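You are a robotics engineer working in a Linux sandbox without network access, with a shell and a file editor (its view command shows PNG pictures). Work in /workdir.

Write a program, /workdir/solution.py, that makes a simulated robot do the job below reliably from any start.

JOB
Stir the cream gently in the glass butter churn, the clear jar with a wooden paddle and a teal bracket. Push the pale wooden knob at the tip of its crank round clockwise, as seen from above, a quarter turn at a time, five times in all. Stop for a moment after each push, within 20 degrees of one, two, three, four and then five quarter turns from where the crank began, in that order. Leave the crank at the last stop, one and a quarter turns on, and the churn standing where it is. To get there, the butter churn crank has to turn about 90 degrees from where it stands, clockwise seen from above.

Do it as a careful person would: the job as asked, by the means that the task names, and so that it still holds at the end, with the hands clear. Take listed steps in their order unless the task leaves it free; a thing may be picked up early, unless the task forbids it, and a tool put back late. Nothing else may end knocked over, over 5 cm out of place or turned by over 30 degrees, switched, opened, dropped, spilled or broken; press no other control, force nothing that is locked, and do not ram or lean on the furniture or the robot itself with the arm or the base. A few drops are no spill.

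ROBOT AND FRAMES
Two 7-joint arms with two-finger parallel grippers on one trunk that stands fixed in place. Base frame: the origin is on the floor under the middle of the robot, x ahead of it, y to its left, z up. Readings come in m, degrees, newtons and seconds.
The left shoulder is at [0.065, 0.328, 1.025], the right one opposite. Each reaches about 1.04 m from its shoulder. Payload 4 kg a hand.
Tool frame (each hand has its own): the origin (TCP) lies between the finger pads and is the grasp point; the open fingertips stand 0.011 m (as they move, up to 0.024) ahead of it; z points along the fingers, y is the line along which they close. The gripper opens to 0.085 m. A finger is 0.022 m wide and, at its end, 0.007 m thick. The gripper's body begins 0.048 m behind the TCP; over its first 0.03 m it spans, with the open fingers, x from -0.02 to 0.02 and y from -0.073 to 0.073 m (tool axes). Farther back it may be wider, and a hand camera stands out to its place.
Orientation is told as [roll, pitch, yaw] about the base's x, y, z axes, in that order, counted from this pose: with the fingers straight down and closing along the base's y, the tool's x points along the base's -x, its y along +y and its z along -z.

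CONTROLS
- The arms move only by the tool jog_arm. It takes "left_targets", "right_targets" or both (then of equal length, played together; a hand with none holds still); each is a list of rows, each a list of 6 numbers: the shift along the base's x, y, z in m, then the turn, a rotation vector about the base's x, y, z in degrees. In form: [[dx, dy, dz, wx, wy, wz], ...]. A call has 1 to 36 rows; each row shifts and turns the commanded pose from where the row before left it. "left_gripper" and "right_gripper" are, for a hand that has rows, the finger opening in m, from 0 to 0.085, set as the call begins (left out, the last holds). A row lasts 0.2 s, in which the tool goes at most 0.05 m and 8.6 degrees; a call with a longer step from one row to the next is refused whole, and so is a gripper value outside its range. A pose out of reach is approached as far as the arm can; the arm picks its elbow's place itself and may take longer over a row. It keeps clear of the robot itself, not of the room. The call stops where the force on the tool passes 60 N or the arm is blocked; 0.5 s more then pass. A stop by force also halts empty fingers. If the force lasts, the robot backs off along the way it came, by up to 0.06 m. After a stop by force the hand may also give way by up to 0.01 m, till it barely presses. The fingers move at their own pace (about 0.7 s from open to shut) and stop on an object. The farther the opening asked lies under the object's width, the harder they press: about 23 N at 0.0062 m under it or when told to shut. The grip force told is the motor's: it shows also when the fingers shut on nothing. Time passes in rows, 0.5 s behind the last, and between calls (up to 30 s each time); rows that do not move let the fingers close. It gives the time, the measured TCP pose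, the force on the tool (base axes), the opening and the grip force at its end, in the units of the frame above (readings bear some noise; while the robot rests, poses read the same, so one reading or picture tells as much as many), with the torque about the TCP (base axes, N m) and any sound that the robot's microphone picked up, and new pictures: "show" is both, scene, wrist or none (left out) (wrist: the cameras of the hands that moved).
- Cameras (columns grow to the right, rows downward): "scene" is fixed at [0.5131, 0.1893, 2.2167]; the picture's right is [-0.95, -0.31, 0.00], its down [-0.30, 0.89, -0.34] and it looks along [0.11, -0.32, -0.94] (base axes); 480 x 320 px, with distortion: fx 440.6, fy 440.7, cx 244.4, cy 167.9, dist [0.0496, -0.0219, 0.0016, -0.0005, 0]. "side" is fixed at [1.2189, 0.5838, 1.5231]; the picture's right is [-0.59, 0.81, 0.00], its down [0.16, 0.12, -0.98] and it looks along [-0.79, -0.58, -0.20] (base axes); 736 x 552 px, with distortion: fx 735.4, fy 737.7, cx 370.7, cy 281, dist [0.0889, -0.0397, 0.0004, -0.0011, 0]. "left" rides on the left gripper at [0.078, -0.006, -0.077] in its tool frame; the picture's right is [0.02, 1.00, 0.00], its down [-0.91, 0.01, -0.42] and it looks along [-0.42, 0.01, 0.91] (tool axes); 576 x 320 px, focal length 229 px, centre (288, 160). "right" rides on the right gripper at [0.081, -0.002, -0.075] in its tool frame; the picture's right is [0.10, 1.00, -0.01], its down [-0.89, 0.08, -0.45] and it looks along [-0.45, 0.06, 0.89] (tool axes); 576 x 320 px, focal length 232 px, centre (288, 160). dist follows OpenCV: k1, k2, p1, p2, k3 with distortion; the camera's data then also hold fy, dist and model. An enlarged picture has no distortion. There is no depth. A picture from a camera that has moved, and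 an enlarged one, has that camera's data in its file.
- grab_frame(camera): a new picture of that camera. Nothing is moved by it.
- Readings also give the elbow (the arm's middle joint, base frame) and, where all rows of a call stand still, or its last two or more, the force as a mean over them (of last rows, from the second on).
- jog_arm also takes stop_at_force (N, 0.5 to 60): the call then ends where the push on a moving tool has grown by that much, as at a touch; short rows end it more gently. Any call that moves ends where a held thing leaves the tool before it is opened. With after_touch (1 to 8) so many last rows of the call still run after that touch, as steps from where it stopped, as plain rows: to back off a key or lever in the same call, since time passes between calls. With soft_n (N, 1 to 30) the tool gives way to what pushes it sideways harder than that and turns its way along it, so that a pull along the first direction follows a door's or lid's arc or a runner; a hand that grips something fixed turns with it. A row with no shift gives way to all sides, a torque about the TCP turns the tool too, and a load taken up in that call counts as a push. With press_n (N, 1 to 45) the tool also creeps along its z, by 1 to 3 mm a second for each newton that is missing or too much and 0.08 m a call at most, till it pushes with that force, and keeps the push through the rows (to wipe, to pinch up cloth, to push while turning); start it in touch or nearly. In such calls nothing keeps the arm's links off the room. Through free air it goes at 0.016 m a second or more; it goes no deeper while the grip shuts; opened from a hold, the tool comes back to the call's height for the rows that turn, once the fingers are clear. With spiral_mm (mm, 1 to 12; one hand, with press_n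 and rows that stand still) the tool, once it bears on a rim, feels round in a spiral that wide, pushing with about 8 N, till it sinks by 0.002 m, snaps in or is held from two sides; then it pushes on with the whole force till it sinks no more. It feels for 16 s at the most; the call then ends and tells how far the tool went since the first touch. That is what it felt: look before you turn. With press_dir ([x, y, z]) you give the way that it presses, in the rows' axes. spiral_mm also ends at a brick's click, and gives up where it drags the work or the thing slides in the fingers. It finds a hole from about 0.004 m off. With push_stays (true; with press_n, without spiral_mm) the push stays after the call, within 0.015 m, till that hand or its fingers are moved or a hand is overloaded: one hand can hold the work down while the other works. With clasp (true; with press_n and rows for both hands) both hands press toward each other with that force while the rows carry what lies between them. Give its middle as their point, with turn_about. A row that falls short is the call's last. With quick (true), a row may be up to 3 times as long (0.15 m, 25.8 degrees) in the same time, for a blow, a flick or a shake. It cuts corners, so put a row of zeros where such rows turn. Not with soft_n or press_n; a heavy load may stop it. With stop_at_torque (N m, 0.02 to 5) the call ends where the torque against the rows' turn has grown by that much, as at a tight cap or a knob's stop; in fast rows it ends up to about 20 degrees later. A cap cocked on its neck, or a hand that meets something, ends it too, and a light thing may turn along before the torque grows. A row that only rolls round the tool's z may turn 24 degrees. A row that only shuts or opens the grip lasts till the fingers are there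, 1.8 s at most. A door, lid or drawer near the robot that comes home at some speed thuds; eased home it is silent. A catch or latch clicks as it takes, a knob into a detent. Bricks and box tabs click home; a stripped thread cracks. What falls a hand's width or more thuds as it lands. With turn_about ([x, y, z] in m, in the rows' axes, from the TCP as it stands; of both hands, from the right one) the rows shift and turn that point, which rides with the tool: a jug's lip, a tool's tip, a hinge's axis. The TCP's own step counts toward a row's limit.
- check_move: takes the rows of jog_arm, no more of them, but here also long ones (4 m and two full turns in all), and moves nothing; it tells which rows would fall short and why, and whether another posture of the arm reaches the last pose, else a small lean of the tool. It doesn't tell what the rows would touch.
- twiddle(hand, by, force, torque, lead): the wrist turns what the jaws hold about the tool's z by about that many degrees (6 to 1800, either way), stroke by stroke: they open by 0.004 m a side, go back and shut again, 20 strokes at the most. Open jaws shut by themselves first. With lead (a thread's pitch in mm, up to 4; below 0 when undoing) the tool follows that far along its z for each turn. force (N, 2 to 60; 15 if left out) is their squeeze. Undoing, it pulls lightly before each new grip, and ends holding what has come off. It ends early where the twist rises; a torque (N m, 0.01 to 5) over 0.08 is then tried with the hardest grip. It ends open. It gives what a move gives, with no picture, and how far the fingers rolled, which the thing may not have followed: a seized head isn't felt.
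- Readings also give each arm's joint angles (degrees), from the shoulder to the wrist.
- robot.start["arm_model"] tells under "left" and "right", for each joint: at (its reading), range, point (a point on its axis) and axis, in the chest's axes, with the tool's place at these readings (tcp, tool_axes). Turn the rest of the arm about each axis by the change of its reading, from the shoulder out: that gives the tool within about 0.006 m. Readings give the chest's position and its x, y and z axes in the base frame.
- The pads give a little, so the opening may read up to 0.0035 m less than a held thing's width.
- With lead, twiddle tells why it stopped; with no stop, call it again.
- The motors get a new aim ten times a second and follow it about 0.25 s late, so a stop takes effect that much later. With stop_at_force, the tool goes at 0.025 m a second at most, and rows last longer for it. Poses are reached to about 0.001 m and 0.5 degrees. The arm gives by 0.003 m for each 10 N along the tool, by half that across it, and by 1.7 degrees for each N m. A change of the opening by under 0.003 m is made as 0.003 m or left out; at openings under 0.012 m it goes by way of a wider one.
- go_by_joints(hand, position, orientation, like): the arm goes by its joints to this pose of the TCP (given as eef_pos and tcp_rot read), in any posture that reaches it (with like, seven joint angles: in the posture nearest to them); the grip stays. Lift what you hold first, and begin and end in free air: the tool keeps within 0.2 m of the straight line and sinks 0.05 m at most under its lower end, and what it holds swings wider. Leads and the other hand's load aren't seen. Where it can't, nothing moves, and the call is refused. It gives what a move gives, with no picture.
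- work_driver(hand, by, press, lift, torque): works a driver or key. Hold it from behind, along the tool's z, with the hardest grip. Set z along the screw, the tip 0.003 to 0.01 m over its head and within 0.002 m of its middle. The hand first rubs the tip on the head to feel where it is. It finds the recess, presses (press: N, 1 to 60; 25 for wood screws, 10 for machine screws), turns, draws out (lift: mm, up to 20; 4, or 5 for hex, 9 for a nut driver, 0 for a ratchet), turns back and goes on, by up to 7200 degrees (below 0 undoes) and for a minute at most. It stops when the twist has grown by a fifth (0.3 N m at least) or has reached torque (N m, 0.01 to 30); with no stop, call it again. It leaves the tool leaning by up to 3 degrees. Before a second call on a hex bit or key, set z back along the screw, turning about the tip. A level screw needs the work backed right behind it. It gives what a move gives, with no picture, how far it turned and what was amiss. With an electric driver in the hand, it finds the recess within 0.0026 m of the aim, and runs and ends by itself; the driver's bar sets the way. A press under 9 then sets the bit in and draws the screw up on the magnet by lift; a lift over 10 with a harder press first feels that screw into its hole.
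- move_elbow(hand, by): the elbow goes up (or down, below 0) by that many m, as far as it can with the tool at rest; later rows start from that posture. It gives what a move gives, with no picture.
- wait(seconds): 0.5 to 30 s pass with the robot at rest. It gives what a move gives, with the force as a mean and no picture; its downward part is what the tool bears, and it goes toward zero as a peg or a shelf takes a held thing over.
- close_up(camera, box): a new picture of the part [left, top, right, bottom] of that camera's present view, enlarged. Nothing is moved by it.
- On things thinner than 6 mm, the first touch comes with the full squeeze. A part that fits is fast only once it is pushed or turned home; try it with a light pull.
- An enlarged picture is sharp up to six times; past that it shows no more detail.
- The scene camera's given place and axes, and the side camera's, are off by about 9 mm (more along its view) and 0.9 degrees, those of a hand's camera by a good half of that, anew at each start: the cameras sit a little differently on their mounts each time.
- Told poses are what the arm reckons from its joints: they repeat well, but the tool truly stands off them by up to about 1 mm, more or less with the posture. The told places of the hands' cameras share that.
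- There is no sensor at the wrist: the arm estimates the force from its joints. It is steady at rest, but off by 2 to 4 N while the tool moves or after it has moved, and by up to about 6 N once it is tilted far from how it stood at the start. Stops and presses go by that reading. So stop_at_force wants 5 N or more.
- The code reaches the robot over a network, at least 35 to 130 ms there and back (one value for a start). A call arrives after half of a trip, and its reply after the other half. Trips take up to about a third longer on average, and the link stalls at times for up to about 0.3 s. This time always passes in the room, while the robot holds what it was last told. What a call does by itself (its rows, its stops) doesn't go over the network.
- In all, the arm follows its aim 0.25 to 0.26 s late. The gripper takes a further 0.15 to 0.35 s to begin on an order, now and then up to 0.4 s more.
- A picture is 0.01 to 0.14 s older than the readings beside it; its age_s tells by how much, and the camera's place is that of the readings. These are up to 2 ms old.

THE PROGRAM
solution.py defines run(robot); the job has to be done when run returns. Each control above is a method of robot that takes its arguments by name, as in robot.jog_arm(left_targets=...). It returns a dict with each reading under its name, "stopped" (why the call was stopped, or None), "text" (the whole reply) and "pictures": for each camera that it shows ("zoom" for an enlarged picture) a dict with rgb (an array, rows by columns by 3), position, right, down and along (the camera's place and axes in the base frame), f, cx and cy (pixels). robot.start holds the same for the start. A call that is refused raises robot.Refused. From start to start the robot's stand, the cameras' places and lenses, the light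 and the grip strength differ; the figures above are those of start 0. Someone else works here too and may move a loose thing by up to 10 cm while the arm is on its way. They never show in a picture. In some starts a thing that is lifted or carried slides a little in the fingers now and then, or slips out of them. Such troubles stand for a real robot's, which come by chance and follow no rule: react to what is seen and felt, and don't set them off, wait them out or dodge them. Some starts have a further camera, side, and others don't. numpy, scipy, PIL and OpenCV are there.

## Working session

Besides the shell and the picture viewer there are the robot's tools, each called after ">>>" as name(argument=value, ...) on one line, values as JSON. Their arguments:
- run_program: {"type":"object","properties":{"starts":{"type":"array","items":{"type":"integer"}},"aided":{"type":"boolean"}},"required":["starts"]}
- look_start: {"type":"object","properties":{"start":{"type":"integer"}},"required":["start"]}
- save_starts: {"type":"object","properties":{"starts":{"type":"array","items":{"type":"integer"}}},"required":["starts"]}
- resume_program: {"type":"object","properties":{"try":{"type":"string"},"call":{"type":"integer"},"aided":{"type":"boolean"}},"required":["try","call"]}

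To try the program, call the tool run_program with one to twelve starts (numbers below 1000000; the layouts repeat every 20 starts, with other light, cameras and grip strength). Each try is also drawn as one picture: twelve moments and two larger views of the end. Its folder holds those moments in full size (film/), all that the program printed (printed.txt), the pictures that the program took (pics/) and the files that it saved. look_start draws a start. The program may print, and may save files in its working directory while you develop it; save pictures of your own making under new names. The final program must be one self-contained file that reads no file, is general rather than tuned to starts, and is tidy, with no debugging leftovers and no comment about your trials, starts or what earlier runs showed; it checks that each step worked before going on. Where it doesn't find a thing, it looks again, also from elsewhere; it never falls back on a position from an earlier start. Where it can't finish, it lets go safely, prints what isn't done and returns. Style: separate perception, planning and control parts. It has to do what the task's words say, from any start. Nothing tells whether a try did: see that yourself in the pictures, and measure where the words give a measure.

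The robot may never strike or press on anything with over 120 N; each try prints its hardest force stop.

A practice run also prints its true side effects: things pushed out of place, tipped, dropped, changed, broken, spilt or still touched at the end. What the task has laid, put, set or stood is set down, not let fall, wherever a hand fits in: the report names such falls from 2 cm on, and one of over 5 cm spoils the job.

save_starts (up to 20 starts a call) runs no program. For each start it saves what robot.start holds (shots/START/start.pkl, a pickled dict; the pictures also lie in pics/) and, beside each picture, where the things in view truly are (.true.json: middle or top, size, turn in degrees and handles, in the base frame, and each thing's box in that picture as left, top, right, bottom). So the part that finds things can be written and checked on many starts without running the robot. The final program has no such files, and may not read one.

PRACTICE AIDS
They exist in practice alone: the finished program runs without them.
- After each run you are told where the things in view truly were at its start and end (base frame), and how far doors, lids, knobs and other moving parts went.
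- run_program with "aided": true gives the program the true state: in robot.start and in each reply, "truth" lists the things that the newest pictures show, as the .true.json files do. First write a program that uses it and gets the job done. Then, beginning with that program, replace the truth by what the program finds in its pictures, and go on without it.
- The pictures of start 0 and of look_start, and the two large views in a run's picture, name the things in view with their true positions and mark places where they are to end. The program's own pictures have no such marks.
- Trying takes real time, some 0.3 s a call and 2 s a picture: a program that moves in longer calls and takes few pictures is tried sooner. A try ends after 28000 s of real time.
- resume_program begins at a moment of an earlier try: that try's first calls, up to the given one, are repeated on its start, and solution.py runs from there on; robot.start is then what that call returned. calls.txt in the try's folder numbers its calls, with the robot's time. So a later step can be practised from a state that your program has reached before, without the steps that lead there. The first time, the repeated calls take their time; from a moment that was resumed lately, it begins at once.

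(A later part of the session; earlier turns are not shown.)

>>> run_program(starts=[200009,210021,220043,230066,240085,250112,260137,270158,280179,290193])

```text
start 200009: the program ran to its end; ended at 133 s after 77 calls; force stops 0; side effects: none; picture: runs/013_start200009/film.png
truly, at the start (base frame, m): butter churn crank middle [0.597, 0.358, 1.128], turned to 0.0 degrees (shut 0.0, open 360.0); butter churn middle [0.602, 0.336, 1.083], turned 110.0 degrees; citrus press middle [0.436, 0.587, 1.109], turned 120.0 degrees; spice mill crank middle [0.671, 0.177, 1.173], turned to 0.0 degrees (shut 0.0, open 360.0); cream jug middle [0.662, 0.556, 1.035], turned -151.0 degrees; citrus press lever middle [0.42, 0.578, 1.4], turned to -70.0 degrees (shut -70.0, open 8.0); spice mill middle [0.72, 0.155, 1.066], turned 155.0 degrees; spice mill drawer middle [0.729, 0.175, 1.013], slid to 0.0 (shut 0.0, open 0.075); vinegar bottle middle [0.785, 0.388, 1.096], turned 172.0 degrees
truly, at the end (base frame, m): butter churn crank middle [0.625, 0.344, 1.128], turned to -449.9 degrees (shut 0.0, open 360.0); spice mill crank middle [0.671, 0.177, 1.173], turned to 0.0 degrees (shut 0.0, open 360.0); citrus press lever middle [0.42, 0.578, 1.4], turned to -70.0 degrees (shut -70.0, open 8.0); butter churn middle [0.602, 0.336, 1.083], turned 110.0 degrees; spice mill middle [0.72, 0.155, 1.066], turned 155.0 degrees
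truly, parts that move: butter churn crank turns from 0 (shut) to 360 (open) degrees: 0 at the start, -449.9 to 0 on the way, -449.9 at the end; spice mill crank turns from 0 (shut) to 360 (open) degrees: 0 at the start, 0 to 0 on the way, 0 at the end; citrus press lever turns from -70 (shut) to 8 (open) degrees: -70 at the start, -70 to -70 on the way, -70 at the end; spice mill drawer slides from 0 (shut) to 75 (open) mm: 0 at the start, 0 to 0 on the way, 0 at the end; kitchen scale tare button slides from 0 (shut) to 2 (open) mm: -0 at the start, -0 to -0 on the way, -0 at the end
Stop 1 of 5: 89 degrees clockwise.
Stop 2 of 5: 180 degrees clockwise.
Stop 3 of 5: 270 degrees clockwise.
Stop 4 of 5: 359 degrees clockwise.
Stop 5 of 5: 450 degrees clockwise.

start 210021: the program ran to its end; ended at 135 s after 77 calls; force stops 0; side effects: none; picture: runs/013_start210021/film.png
truly, at the start (base frame, m): butter churn crank middle [0.598, -0.035, 0.99], turned to 0.0 degrees (shut 0.0, open 360.0); nutcracker lever middle [0.556, -0.53, 1.08], turned to -95.0 degrees (shut -95.0, open 8.0); citrus press lever middle [0.619, 0.215, 1.231], turned to -70.0 degrees (shut -70.0, open 8.0); spice mill crank middle [0.622, -0.194, 1.031], turned to 0.0 degrees (shut 0.0, open 360.0); salad spinner crank middle [0.656, 0.425, 1.017], turned to -0.0 degrees (shut 0.0, open 360.0); spice mill middle [0.624, -0.241, 0.935], turned 93.0 degrees; citrus press middle [0.635, 0.211, 0.974], turned 76.0 degrees; salad spinner middle [0.658, 0.503, 0.928], turned 88.0 degrees; salad spinner basket middle [0.658, 0.526, 0.913], turned to -0.0 degrees (shut 0.0, open 360.0); butter churn middle [0.607, -0.053, 0.95], turned 124.0 degrees; lid middle [0.765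, -0.296, 0.926], turned 80.0 degrees; nutcracker middle [0.687, -0.534, 0.892], turned 88.0 degrees
truly, at the end (base frame, m): butter churn crank middle [0.625, -0.04, 0.99], turned to -449.3 degrees (shut 0.0, open 360.0); spice mill crank middle [0.622, -0.194, 1.031], turned to 0.0 degrees (shut 0.0, open 360.0); citrus press lever middle [0.619, 0.215, 1.231], turned to -70.0 degrees (shut -70.0, open 8.0); salad spinner crank middle [0.656, 0.425, 1.017], turned to -0.0 degrees (shut 0.0, open 360.0); citrus press middle [0.635, 0.211, 0.974], turned 76.0 degrees; butter churn middle [0.607, -0.053, 0.95], turned 124.0 degrees; salad spinner middle [0.658, 0.503, 0.928], turned 88.0 degrees; spice mill middle [0.624, -0.241, 0.935], turned 93.0 degrees; salad spinner basket middle [0.658, 0.526, 0.913], turned to -0.0 degrees (shut 0.0, open 360.0); bottle of ginger ale middle [0.774, -0.211, 0.974], turned -164.0 degrees; bottle of hot sauce middle [0.787, -0.097, 0.933], turned -26.0 degrees
truly, parts that move: butter churn crank turns from 0 (shut) to 360 (open) degrees: 0 at the start, -449.3 to 0 on the way, -449.3 at the end; nutcracker lever turns from -95 (shut) to 8 (open) degrees: -95 at the start, -95 to -95 on the way, -95 at the end; citrus press lever turns from -70 (shut) to 8 (open) degrees: -70 at the start, -70 to -70 on the way, -70 at the end; spice mill crank turns from 0 (shut) to 360 (open) degrees: 0 at the start, 0 to 0 on the way, 0 at the end; salad spinner crank turns from 0 (shut) to 360 (open) degrees: -0 at the start, -0 to -0 on the way, -0 at the end; salad spinner basket turns from 0 (shut) to 360 (open) degrees: -0 at the start, -0 to -0 on the way, -0 at the end; spice mill drawer slides from 0 (shut) to 66 (open) mm: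 0 at the start, 0 to 0 on the way, 0 at the end
Stop 1 of 5: 88 degrees clockwise.
Stop 2 of 5: 179 degrees clockwise.
Stop 3 of 5: 270 degrees clockwise.
Stop 4 of 5: 360 degrees clockwise.
Stop 5 of 5: 449 degrees clockwise.

start 220043: the program ran to its end; ended at 131 s after 77 calls; force stops 0; side effects: none; picture: runs/013_start220043/film.png
truly, at the start (base frame, m): butter churn crank middle [0.763, -0.041, 1.111], turned to 0.0 degrees (shut 0.0, open 360.0); spice mill crank middle [0.723, -0.345, 1.156], turned to 0.0 degrees (shut 0.0, open 360.0); spice mill middle [0.755, -0.388, 1.048], turned 127.0 degrees; spice mill drawer middle [0.772, -0.374, 0.996], slid to 0.0 (shut 0.0, open 0.075); salad spinner crank middle [0.798, 0.464, 1.141], turned to -0.0 degrees (shut 0.0, open 360.0); citrus press middle [0.813, 0.247, 1.092], turned 69.0 degrees; nutcracker lever middle [0.708, -0.617, 1.212], turned to -95.0 degrees (shut -95.0, open 8.0)
truly, at the end (base frame, m): butter churn crank middle [0.768, -0.072, 1.111], turned to -450.7 degrees (shut 0.0, open 360.0); spice mill crank middle [0.723, -0.345, 1.156], turned to 0.0 degrees (shut 0.0, open 360.0); butter churn middle [0.748, -0.058, 1.065], turned 56.0 degrees; bottle of maple syrup middle [0.876, -0.224, 1.068], turned 177.0 degrees; citrus press lever middle [0.795, 0.254, 1.382], turned to -70.0 degrees (shut -70.0, open 8.0); salad spinner crank middle [0.798, 0.464, 1.141], turned to -0.0 degrees (shut 0.0, open 360.0); citrus press middle [0.813, 0.247, 1.092], turned 69.0 degrees
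truly, parts that move: butter churn crank turns from 0 (shut) to 360 (open) degrees: 0 at the start, -450.7 to 0 on the way, -450.7 at the end; spice mill crank turns from 0 (shut) to 360 (open) degrees: 0 at the start, 0 to 0 on the way, 0 at the end; spice mill drawer slides from 0 (shut) to 75 (open) mm: 0 at the start, 0 to 0 on the way, 0 at the end; salad spinner crank turns from 0 (shut) to 360 (open) degrees: -0 at the start, -0 to -0 on the way, -0 at the end; nutcracker lever turns from -95 (shut) to 8 (open) degrees: -95 at the start, -95 to -95 on the way, -95 at the end; citrus press lever turns from -70 (shut) to 8 (open) degrees: -70 at the start, -70 to -70 on the way, -70 at the end
Stop 1 of 5: 89 degrees clockwise.
Stop 2 of 5: 179 degrees clockwise.
Stop 3 of 5: 270 degrees clockwise.
Stop 4 of 5: 359 degrees clockwise.
Stop 5 of 5: 450 degrees clockwise.

start 230066: the program ran to its end; ended at 130 s after 77 calls; force stops 0; side effects: none; picture: runs/013_start230066/film.png
truly, at the start (base frame, m): butter churn crank middle [0.691, -0.095, 1.09], turned to -0.0 degrees (shut 0.0, open 360.0); spice mill crank middle [0.693, -0.281, 1.134], turned to 0.0 degrees (shut 0.0, open 360.0); spice mill middle [0.695, -0.332, 1.029], turned 91.0 degrees; nutcracker lever middle [0.589, -0.647, 1.188], turned to -95.0 degrees (shut -95.0, open 8.0); butter churn middle [0.7, -0.115, 1.046], turned 121.0 degrees; salad spinner crank middle [0.783, 0.384, 1.119], turned to -0.0 degrees (shut 0.0, open 360.0); salad spinner middle [0.792, 0.469, 1.022], turned 84.0 degrees; citrus press middle [0.75, 0.128, 1.071], turned 135.0 degrees
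truly, at the end (base frame, m): butter churn crank middle [0.72, -0.102, 1.09], turned to -449.0 degrees (shut 0.0, open 360.0); spice mill crank middle [0.693, -0.281, 1.134], turned to 0.0 degrees (shut 0.0, open 360.0); citrus press lever middle [0.737, 0.115, 1.353], turned to -70.0 degrees (shut -70.0, open 8.0); butter churn middle [0.7, -0.115, 1.046], turned 121.0 degrees; spice mill middle [0.695, -0.332, 1.029], turned 91.0 degrees; salad spinner crank middle [0.783, 0.384, 1.119], turned to -0.0 degrees (shut 0.0, open 360.0); salad spinner middle [0.792, 0.469, 1.022], turned 84.0 degrees; citrus press middle [0.75, 0.128, 1.071], turned 135.0 degrees; bottle of rinse aid middle [0.839, -0.305, 1.043], turned 123.0 degrees; bottle of maple syrup middle [0.877, -0.173, 1.048], turned -10.0 degrees
truly, parts that move: butter churn crank turns from 0 (shut) to 360 (open) degrees: -0 at the start, -449 to -0 on the way, -449 at the end; spice mill crank turns from 0 (shut) to 360 (open) degrees: 0 at the start, 0 to 0 on the way, 0 at the end; nutcracker lever turns from -95 (shut) to 8 (open) degrees: -95 at the start, -95 to -95 on the way, -95 at the end; salad spinner crank turns from 0 (shut) to 360 (open) degrees: -0 at the start, -0 to -0 on the way, -0 at the end; citrus press lever turns from -70 (shut) to 8 (open) degrees: -70 at the start, -70 to -70 on the way, -70 at the end; spice mill drawer slides from 0 (shut) to 72 (open) mm: 0 at the start, 0 to 0 on the way, 0 at the end
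Stop 1 of 5: 89 degrees clockwise.
Stop 2 of 5: 180 degrees clockwise.
Stop 3 of 5: 271 degrees clockwise.
Stop 4 of 5: 358 degrees clockwise.
Stop 5 of 5: 449 degrees clockwise.

start 240085: the program ran to its end; ended at 131 s after 77 calls; force stops 0; side effects: none; picture: runs/013_start240085/film.png
truly, at the start (base frame, m): butter churn crank middle [0.621, -0.028, 1.008], turned to 0.0 degrees (shut 0.0, open 360.0); spice mill crank middle [0.63, -0.285, 1.049], turned to 0.0 degrees (shut 0.0, open 360.0); bottle of maple syrup middle [0.548, -0.183, 0.97], turned 179.0 degrees; nutcracker lever middle [0.593, -0.54, 1.099], turned to -95.0 degrees (shut -95.0, open 8.0); salad spinner crank middle [0.646, 0.432, 1.036], turned to 0.0 degrees (shut 0.0, open 360.0); spice mill middle [0.614, -0.33, 0.952], turned 71.0 degrees; citrus press lever middle [0.629, 0.188, 1.252], turned to -70.0 degrees (shut -70.0, open 8.0); citrus press middle [0.644, 0.178, 0.991], turned 56.0 degrees; bottle of ginger ale middle [0.668, -0.212, 0.991], turned -125.0 degrees; salad spinner middle [0.644, 0.511, 0.945], turned 91.0 degrees; salad spinner basket middle [0.644, 0.535, 0.93], turned to 0.0 degrees (shut 0.0, open 360.0); butter churn middle [0.629, -0.046, 0.968], turned 120.0 degrees; lid middle [0.769, -0.248, 0.943], turned 144.0 degrees
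truly, at the end (base frame, m): butter churn crank middle [0.648, -0.035, 1.008], turned to -449.9 degrees (shut 0.0, open 360.0); spice mill crank middle [0.63, -0.285, 1.049], turned to 0.0 degrees (shut 0.0, open 360.0); salad spinner crank middle [0.646, 0.432, 1.036], turned to 0.0 degrees (shut 0.0, open 360.0); bottle of maple syrup middle [0.548, -0.183, 0.97], turned 179.0 degrees; citrus press lever middle [0.629, 0.188, 1.252], turned to -70.0 degrees (shut -70.0, open 8.0); bottle of ginger ale middle [0.668, -0.212, 0.991], turned -125.0 degrees; citrus press middle [0.644, 0.178, 0.991], turned 56.0 degrees; salad spinner middle [0.644, 0.511, 0.945], turned 91.0 degrees; butter churn middle [0.629, -0.046, 0.968], turned 120.0 degrees; salad spinner basket middle [0.644, 0.535, 0.93], turned to 0.0 degrees (shut 0.0, open 360.0); spice mill middle [0.614, -0.33, 0.952], turned 71.0 degrees; lid middle [0.769, -0.248, 0.943], turned 144.0 degrees
truly, parts that move: butter churn crank turns from 0 (shut) to 360 (open) degrees: 0 at the start, -449.9 to 0 on the way, -449.9 at the end; spice mill crank turns from 0 (shut) to 360 (open) degrees: 0 at the start, 0 to 0 on the way, 0 at the end; nutcracker lever turns from -95 (shut) to 8 (open) degrees: -95 at the start, -95 to -95 on the way, -95 at the end; salad spinner crank turns from 0 (shut) to 360 (open) degrees: 0 at the start, 0 to 0 on the way, 0 at the end; citrus press lever turns from -70 (shut) to 8 (open) degrees: -70 at the start, -70 to -70 on the way, -70 at the end; salad spinner basket turns from 0 (shut) to 360 (open) degrees: 0 at the start, 0 to 0 on the way, 0 at the end; kitchen scale tare button slides from 0 (shut) to 2 (open) mm: -0 at the start, -0 to -0 on the way, -0 at the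 end; spice mill drawer slides from 0 (shut) to 67 (open) mm: 0 at the start, 0 to 0 on the way, 0 at the end
Stop 1 of 5: 90 degrees clockwise.
Stop 2 of 5: 181 degrees clockwise.
Stop 3 of 5: 270 degrees clockwise.
Stop 4 of 5: 359 degrees clockwise.
Stop 5 of 5: 450 degrees clockwise.

start 250112: the program ran to its end; ended at 134 s after 77 calls; force stops 0; side effects: none; picture: runs/013_start250112/film.png
truly, at the start (base frame, m): butter churn crank middle [0.732, -0.008, 1.087], turned to 0.0 degrees (shut 0.0, open 360.0); drink can middle [0.653, -0.295, 1.006], turned -135.0 degrees; citrus press middle [0.74, 0.2, 1.068], turned 78.0 degrees; spice mill crank middle [0.755, -0.21, 1.13], turned to 0.0 degrees (shut 0.0, open 360.0); nutcracker lever middle [0.7, -0.566, 1.184], turned to -95.0 degrees (shut -95.0, open 8.0); salad spinner crank middle [0.762, 0.483, 1.116], turned to 0.0 degrees (shut 0.0, open 360.0); spice mill middle [0.782, -0.254, 1.026], turned 121.0 degrees; citrus press lever middle [0.722, 0.203, 1.35], turned to -70.0 degrees (shut -70.0, open 8.0); salad spinner middle [0.76, 0.568, 1.018], turned 91.0 degrees
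truly, at the end (base frame, m): butter churn crank middle [0.751, -0.031, 1.087], turned to -451.3 degrees (shut 0.0, open 360.0); spice mill crank middle [0.755, -0.21, 1.13], turned to 0.0 degrees (shut 0.0, open 360.0); citrus press lever middle [0.722, 0.203, 1.35], turned to -70.0 degrees (shut -70.0, open 8.0); butter churn middle [0.728, -0.029, 1.043], turned 86.0 degrees; drink can middle [0.653, -0.295, 1.006], turned -135.0 degrees; citrus press middle [0.74, 0.2, 1.068], turned 78.0 degrees; salad spinner crank middle [0.762, 0.483, 1.116], turned to 0.0 degrees (shut 0.0, open 360.0); spice mill middle [0.782, -0.254, 1.026], turned 121.0 degrees; spice mill drawer middle [0.8, -0.243, 0.975], slid to 0.0 (shut 0.0, open 0.072); salad spinner middle [0.76, 0.568, 1.018], turned 91.0 degrees
truly, parts that move: butter churn crank turns from 0 (shut) to 360 (open) degrees: 0 at the start, -451.3 to 0 on the way, -451.3 at the end; spice mill crank turns from 0 (shut) to 360 (open) degrees: 0 at the start, 0 to 0 on the way, 0 at the end; nutcracker lever turns from -95 (shut) to 8 (open) degrees: -95 at the start, -95 to -95 on the way, -95 at the end; salad spinner crank turns from 0 (shut) to 360 (open) degrees: 0 at the start, 0 to 0 on the way, 0 at the end; citrus press lever turns from -70 (shut) to 8 (open) degrees: -70 at the start, -70 to -70 on the way, -70 at the end; spice mill drawer slides from 0 (shut) to 72 (open) mm: 0 at the start, 0 to 0 on the way, 0 at the end; kitchen scale tare button slides from 0 (shut) to 2 (open) mm: -0 at the start, -0 to -0 on the way, -0 at the end
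Stop 1 of 5: 92 degrees clockwise.
Stop 2 of 5: 180 degrees clockwise.
Stop 3 of 5: 270 degrees clockwise.
Stop 4 of 5: 361 degrees clockwise.
Stop 5 of 5: 451 degrees clockwise.

start 260137: the program ran to its end; ended at 133 s after 77 calls; force stops 0; side effects: none; picture: runs/013_start260137/film.png
truly, at the start (base frame, m): butter churn crank middle [0.672, -0.016, 1.125], turned to 0.0 degrees (shut 0.0, open 360.0); citrus press middle [0.694, 0.25, 1.106], turned 131.0 degrees; spice mill middle [0.699, -0.329, 1.062], turned 39.0 degrees; salad spinner crank middle [0.689, 0.509, 1.156], turned to 0.0 degrees (shut 0.0, open 360.0); spice mill crank middle [0.74, -0.295, 1.171], turned to 0.0 degrees (shut 0.0, open 360.0); nutcracker lever middle [0.647, -0.586, 1.227], turned to -95.0 degrees (shut -95.0, open 8.0); salad spinner middle [0.685, 0.598, 1.054], turned 92.0 degrees; citrus press lever middle [0.68, 0.238, 1.399], turned to -70.0 degrees (shut -70.0, open 8.0); butter churn middle [0.673, -0.038, 1.079], turned 98.0 degrees; salad spinner basket middle [0.684, 0.625, 1.037], turned to 0.0 degrees (shut 0.0, open 360.0)
truly, at the end (base frame, m): butter churn crank middle [0.697, -0.034, 1.125], turned to -450.1 degrees (shut 0.0, open 360.0); citrus press middle [0.694, 0.25, 1.106], turned 131.0 degrees; lid middle [0.826, -0.214, 1.225], turned -36.0 degrees; spice mill crank middle [0.74, -0.295, 1.171], turned to 0.0 degrees (shut 0.0, open 360.0); salad spinner crank middle [0.689, 0.509, 1.156], turned to 0.0 degrees (shut 0.0, open 360.0); citrus press lever middle [0.68, 0.238, 1.399], turned to -70.0 degrees (shut -70.0, open 8.0); butter churn middle [0.673, -0.038, 1.079], turned 98.0 degrees; salad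 spinner middle [0.685, 0.598, 1.054], turned 92.0 degrees; soda bottle middle [0.826, -0.214, 1.105], turned -36.0 degrees; salad spinner basket middle [0.684, 0.625, 1.037], turned to 0.0 degrees (shut 0.0, open 360.0); spice mill middle [0.699, -0.329, 1.062], turned 39.0 degrees
truly, parts that move: butter churn crank turns from 0 (shut) to 360 (open) degrees: 0 at the start, -450.1 to 0 on the way, -450.1 at the end; salad spinner crank turns from 0 (shut) to 360 (open) degrees: 0 at the start, 0 to 0 on the way, 0 at the end; spice mill crank turns from 0 (shut) to 360 (open) degrees: 0 at the start, 0 to 0 on the way, 0 at the end; nutcracker lever turns from -95 (shut) to 8 (open) degrees: -95 at the start, -95 to -95 on the way, -95 at the end; citrus press lever turns from -70 (shut) to 8 (open) degrees: -70 at the start, -70 to -70 on the way, -70 at the end; salad spinner basket turns from 0 (shut) to 360 (open) degrees: 0 at the start, 0 to 0 on the way, 0 at the end
Stop 1 of 5: 89 degrees clockwise.
Stop 2 of 5: 180 degrees clockwise.
Stop 3 of 5: 271 degrees clockwise.
Stop 4 of 5: 359 degrees clockwise.
Stop 5 of 5: 450 degrees clockwise.

start 270158: the program ran to its end; ended at 137 s after 77 calls; force stops 0; side effects: none; picture: runs/013_start270158/film.png
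truly, at the start (base frame, m): butter churn crank middle [0.591, -0.03, 1.014], turned to 0.0 degrees (shut 0.0, open 360.0); spice mill crank middle [0.636, -0.294, 1.056], turned to 0.0 degrees (shut 0.0, open 360.0); nutcracker lever middle [0.546, -0.555, 1.106], turned to -95.0 degrees (shut -95.0, open 8.0); salad spinner crank middle [0.629, 0.43, 1.042], turned to -0.0 degrees (shut 0.0, open 360.0); citrus press lever middle [0.579, 0.176, 1.262], turned to -70.0 degrees (shut -70.0, open 8.0); spice mill middle [0.599, -0.325, 0.958], turned 40.0 degrees; spice mill drawer middle [0.612, -0.341, 0.91], slid to 0.0 (shut 0.0, open 0.068); citrus press middle [0.597, 0.176, 0.997], turned 90.0 degrees; salad spinner middle [0.63, 0.51, 0.95], turned 90.0 degrees; lid middle [0.686, -0.205, 1.01], turned -85.0 degrees; salad spinner basket middle [0.63, 0.534, 0.935], turned to -0.0 degrees (shut 0.0, open 360.0); custard carton middle [0.686, -0.205, 0.947], turned -85.0 degrees; butter churn middle [0.604, -0.045, 0.973], turned 137.0 degrees; lid middle [0.756, -0.28, 0.948], turned 108.0 degrees; nutcracker middle [0.681, -0.556, 0.913], turned 90.0 degrees; jar of peppercorns middle [0.756, -0.28, 0.917], turned 108.0 degrees
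truly, at the end (base frame, m): butter churn crank middle [0.619, -0.029, 1.014], turned to -450.0 degrees (shut 0.0, open 360.0); salad spinner crank middle [0.629, 0.43, 1.042], turned to -0.0 degrees (shut 0.0, open 360.0); citrus press lever middle [0.579, 0.176, 1.262], turned to -70.0 degrees (shut -70.0, open 8.0); spice mill crank middle [0.636, -0.294, 1.056], turned to 0.0 degrees (shut 0.0, open 360.0); citrus press middle [0.597, 0.176, 0.997], turned 90.0 degrees; lid middle [0.686, -0.205, 1.01], turned -85.0 degrees; salad spinner middle [0.63, 0.51, 0.95], turned 90.0 degrees; butter churn middle [0.604, -0.045, 0.973], turned 137.0 degrees; salad spinner basket middle [0.63, 0.534, 0.935], turned to -0.0 degrees (shut 0.0, open 360.0); custard carton middle [0.686, -0.205, 0.947], turned -85.0 degrees; spice mill middle [0.599, -0.325, 0.958], turned 40.0 degrees; spice mill drawer middle [0.612, -0.341, 0.91], slid to 0.0 (shut 0.0, open 0.068)
truly, parts that move: butter churn crank turns from 0 (shut) to 360 (open) degrees: 0 at the start, -450 to 0 on the way, -450 at the end; spice mill crank turns from 0 (shut) to 360 (open) degrees: 0 at the start, 0 to 0 on the way, 0 at the end; nutcracker lever turns from -95 (shut) to 8 (open) degrees: -95 at the start, -95 to -95 on the way, -95 at the end; salad spinner crank turns from 0 (shut) to 360 (open) degrees: -0 at the start, -0 to -0 on the way, -0 at the end; citrus press lever turns from -70 (shut) to 8 (open) degrees: -70 at the start, -70 to -70 on the way, -70 at the end; spice mill drawer slides from 0 (shut) to 68 (open) mm: 0 at the start, 0 to 0 on the way, 0 at the end; salad spinner basket turns from 0 (shut) to 360 (open) degrees: -0 at the start, -0 to -0 on the way, -0 at the end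; kitchen scale tare button slides from 0 (shut) to 2 (open) mm: -0 at the start, -0 to -0 on the way, -0 at the end
Stop 1 of 5: 89 degrees clockwise.
Stop 2 of 5: 181 degrees clockwise.
Stop 3 of 5: 270 degrees clockwise.
Stop 4 of 5: 358 degrees clockwise.
Stop 5 of 5: 449 degrees clockwise.

start 280179: the program ran to its end; ended at 133 s after 77 calls; force stops 0; side effects: none; picture: runs/013_start280179/film.png
truly, at the start (base frame, m): butter churn crank middle [0.576, -0.032, 1.016], turned to 0.0 degrees (shut 0.0, open 360.0); spice mill crank middle [0.648, -0.247, 1.057], turned to 0.0 degrees (shut 0.0, open 360.0); nutcracker lever middle [0.553, -0.545, 1.107], turned to -95.0 degrees (shut -95.0, open 8.0); spice mill middle [0.646, -0.295, 0.959], turned 88.0 degrees; salad spinner crank middle [0.636, 0.433, 1.044], turned to 0.0 degrees (shut 0.0, open 360.0); citrus press lever middle [0.624, 0.239, 1.262], turned to -70.0 degrees (shut -70.0, open 8.0); lid middle [0.766, -0.313, 0.95], turned 116.0 degrees; citrus press middle [0.641, 0.236, 0.999], turned 81.0 degrees; bottle of white vinegar middle [0.754, -0.171, 1.011], turned 12.0 degrees; jar of peppercorns middle [0.766, -0.313, 0.919], turned 116.0 degrees; salad spinner middle [0.636, 0.513, 0.952], turned 90.0 degrees; butter churn middle [0.592, -0.044, 0.975], turned 148.0 degrees; nutcracker middle [0.687, -0.546, 0.915], turned 90.0 degrees; salad spinner basket middle [0.636, 0.537, 0.937], turned to 0.0 degrees (shut 0.0, open 360.0); walnut middle [0.842, -0.386, 0.899], turned 47.0 degrees; walnut middle [0.876, -0.417, 0.899], turned 110.0 degrees
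truly, at the end (base frame, m): butter churn crank middle [0.603, -0.025, 1.016], turned to -449.4 degrees (shut 0.0, open 360.0); salad spinner crank middle [0.636, 0.433, 1.044], turned to 0.0 degrees (shut 0.0, open 360.0); citrus press lever middle [0.624, 0.239, 1.262], turned to -70.0 degrees (shut -70.0, open 8.0); spice mill crank middle [0.648, -0.247, 1.057], turned to 0.0 degrees (shut 0.0, open 360.0); citrus press middle [0.641, 0.236, 0.999], turned 81.0 degrees; salad spinner middle [0.636, 0.513, 0.952], turned 90.0 degrees; butter churn middle [0.592, -0.044, 0.975], turned 148.0 degrees; salad spinner basket middle [0.636, 0.537, 0.937], turned to 0.0 degrees (shut 0.0, open 360.0); bottle of white vinegar middle [0.754, -0.171, 1.011], turned 12.0 degrees; spice mill middle [0.646, -0.295, 0.959], turned 88.0 degrees
truly, parts that move: butter churn crank turns from 0 (shut) to 360 (open) degrees: 0 at the start, -449.4 to 0 on the way, -449.4 at the end; spice mill crank turns from 0 (shut) to 360 (open) degrees: 0 at the start, 0 to 0 on the way, 0 at the end; nutcracker lever turns from -95 (shut) to 8 (open) degrees: -95 at the start, -95 to -95 on the way, -95 at the end; salad spinner crank turns from 0 (shut) to 360 (open) degrees: 0 at the start, 0 to 0 on the way, 0 at the end; citrus press lever turns from -70 (shut) to 8 (open) degrees: -70 at the start, -70 to -70 on the way, -70 at the end; salad spinner basket turns from 0 (shut) to 360 (open) degrees: 0 at the start, 0 to 0 on the way, 0 at the end; spice mill drawer slides from 0 (shut) to 68 (open) mm: 0 at the start, 0 to 0 on the way, 0 at the end
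Stop 1 of 5: 89 degrees clockwise.
Stop 2 of 5: 180 degrees clockwise.
Stop 3 of 5: 269 degrees clockwise.
Stop 4 of 5: 358 degrees clockwise.
Stop 5 of 5: 449 degrees clockwise.

start 290193: the program ran to its end; ended at 132 s after 77 calls; force stops 0; side effects: none; picture: runs/013_start290193/film.png
truly, at the start (base frame, m): butter churn crank middle [0.739, 0.041, 1.124], turned to 0.0 degrees (shut 0.0, open 360.0); citrus press middle [0.707, 0.352, 1.105], turned 77.0 degrees; salad spinner crank middle [0.719, 0.542, 1.155], turned to 0.0 degrees (shut 0.0, open 360.0); spice mill middle [0.747, -0.189, 1.061], turned 96.0 degrees; citrus press lever middle [0.689, 0.357, 1.398], turned to -70.0 degrees (shut -70.0, open 8.0); spice mill crank middle [0.741, -0.136, 1.17], turned to 0.0 degrees (shut 0.0, open 360.0); salad spinner middle [0.71, 0.63, 1.053], turned 96.0 degrees; spice mill drawer middle [0.769, -0.187, 1.008], slid to 0.0 (shut 0.0, open 0.075); nutcracker lever middle [0.754, -0.551, 1.226], turned to -95.0 degrees (shut -95.0, open 8.0)
truly, at the end (base frame, m): butter churn crank middle [0.755, 0.014, 1.124], turned to -450.6 degrees (shut 0.0, open 360.0); spice mill crank middle [0.741, -0.136, 1.17], turned to 0.0 degrees (shut 0.0, open 360.0); citrus press middle [0.707, 0.352, 1.105], turned 77.0 degrees; butter churn middle [0.731, 0.02, 1.079], turned 75.0 degrees; spice mill middle [0.747, -0.189, 1.061], turned 96.0 degrees; salad spinner crank middle [0.719, 0.542, 1.155], turned to 0.0 degrees (shut 0.0, open 360.0); citrus press lever middle [0.689, 0.357, 1.398], turned to -70.0 degrees (shut -70.0, open 8.0); spice mill drawer middle [0.769, -0.187, 1.008], slid to 0.0 (shut 0.0, open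 0.075); salad spinner middle [0.71, 0.63, 1.053], turned 96.0 degrees
truly, parts that move: butter churn crank turns from 0 (shut) to 360 (open) degrees: 0 at the start, -450.6 to 0 on the way, -450.6 at the end; salad spinner crank turns from 0 (shut) to 360 (open) degrees: 0 at the start, 0 to 0 on the way, 0 at the end; citrus press lever turns from -70 (shut) to 8 (open) degrees: -70 at the start, -70 to -70 on the way, -70 at the end; spice mill crank turns from 0 (shut) to 360 (open) degrees: 0 at the start, 0 to 0 on the way, 0 at the end; spice mill drawer slides from 0 (shut) to 75 (open) mm: 0 at the start, 0 to 0 on the way, 0 at the end; nutcracker lever turns from -95 (shut) to 8 (open) degrees: -95 at the start, -95 to -95 on the way, -95 at the end
Stop 1 of 5: 90 degrees clockwise.
Stop 2 of 5: 179 degrees clockwise.
Stop 3 of 5: 268 degrees clockwise.
Stop 4 of 5: 359 degrees clockwise.
Stop 5 of 5: 450 degrees clockwise.
```

```bash
cd /workdir && cmp main.py solution.py && grep -nciE "truth|pickle|open\(|debug|trial" solution.py; grep -n "^import\|^from\|^def run" solution.py
```

```text
0
7:from dataclasses import dataclass, replace
9:import cv2
10:import numpy as np
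11:from scipy.ndimage import map_coordinates
12:from scipy.optimize import least_squares
13:from scipy.spatial import ConvexHull
14:from scipy.spatial.transform import Rotation
762:def run(robot):
```

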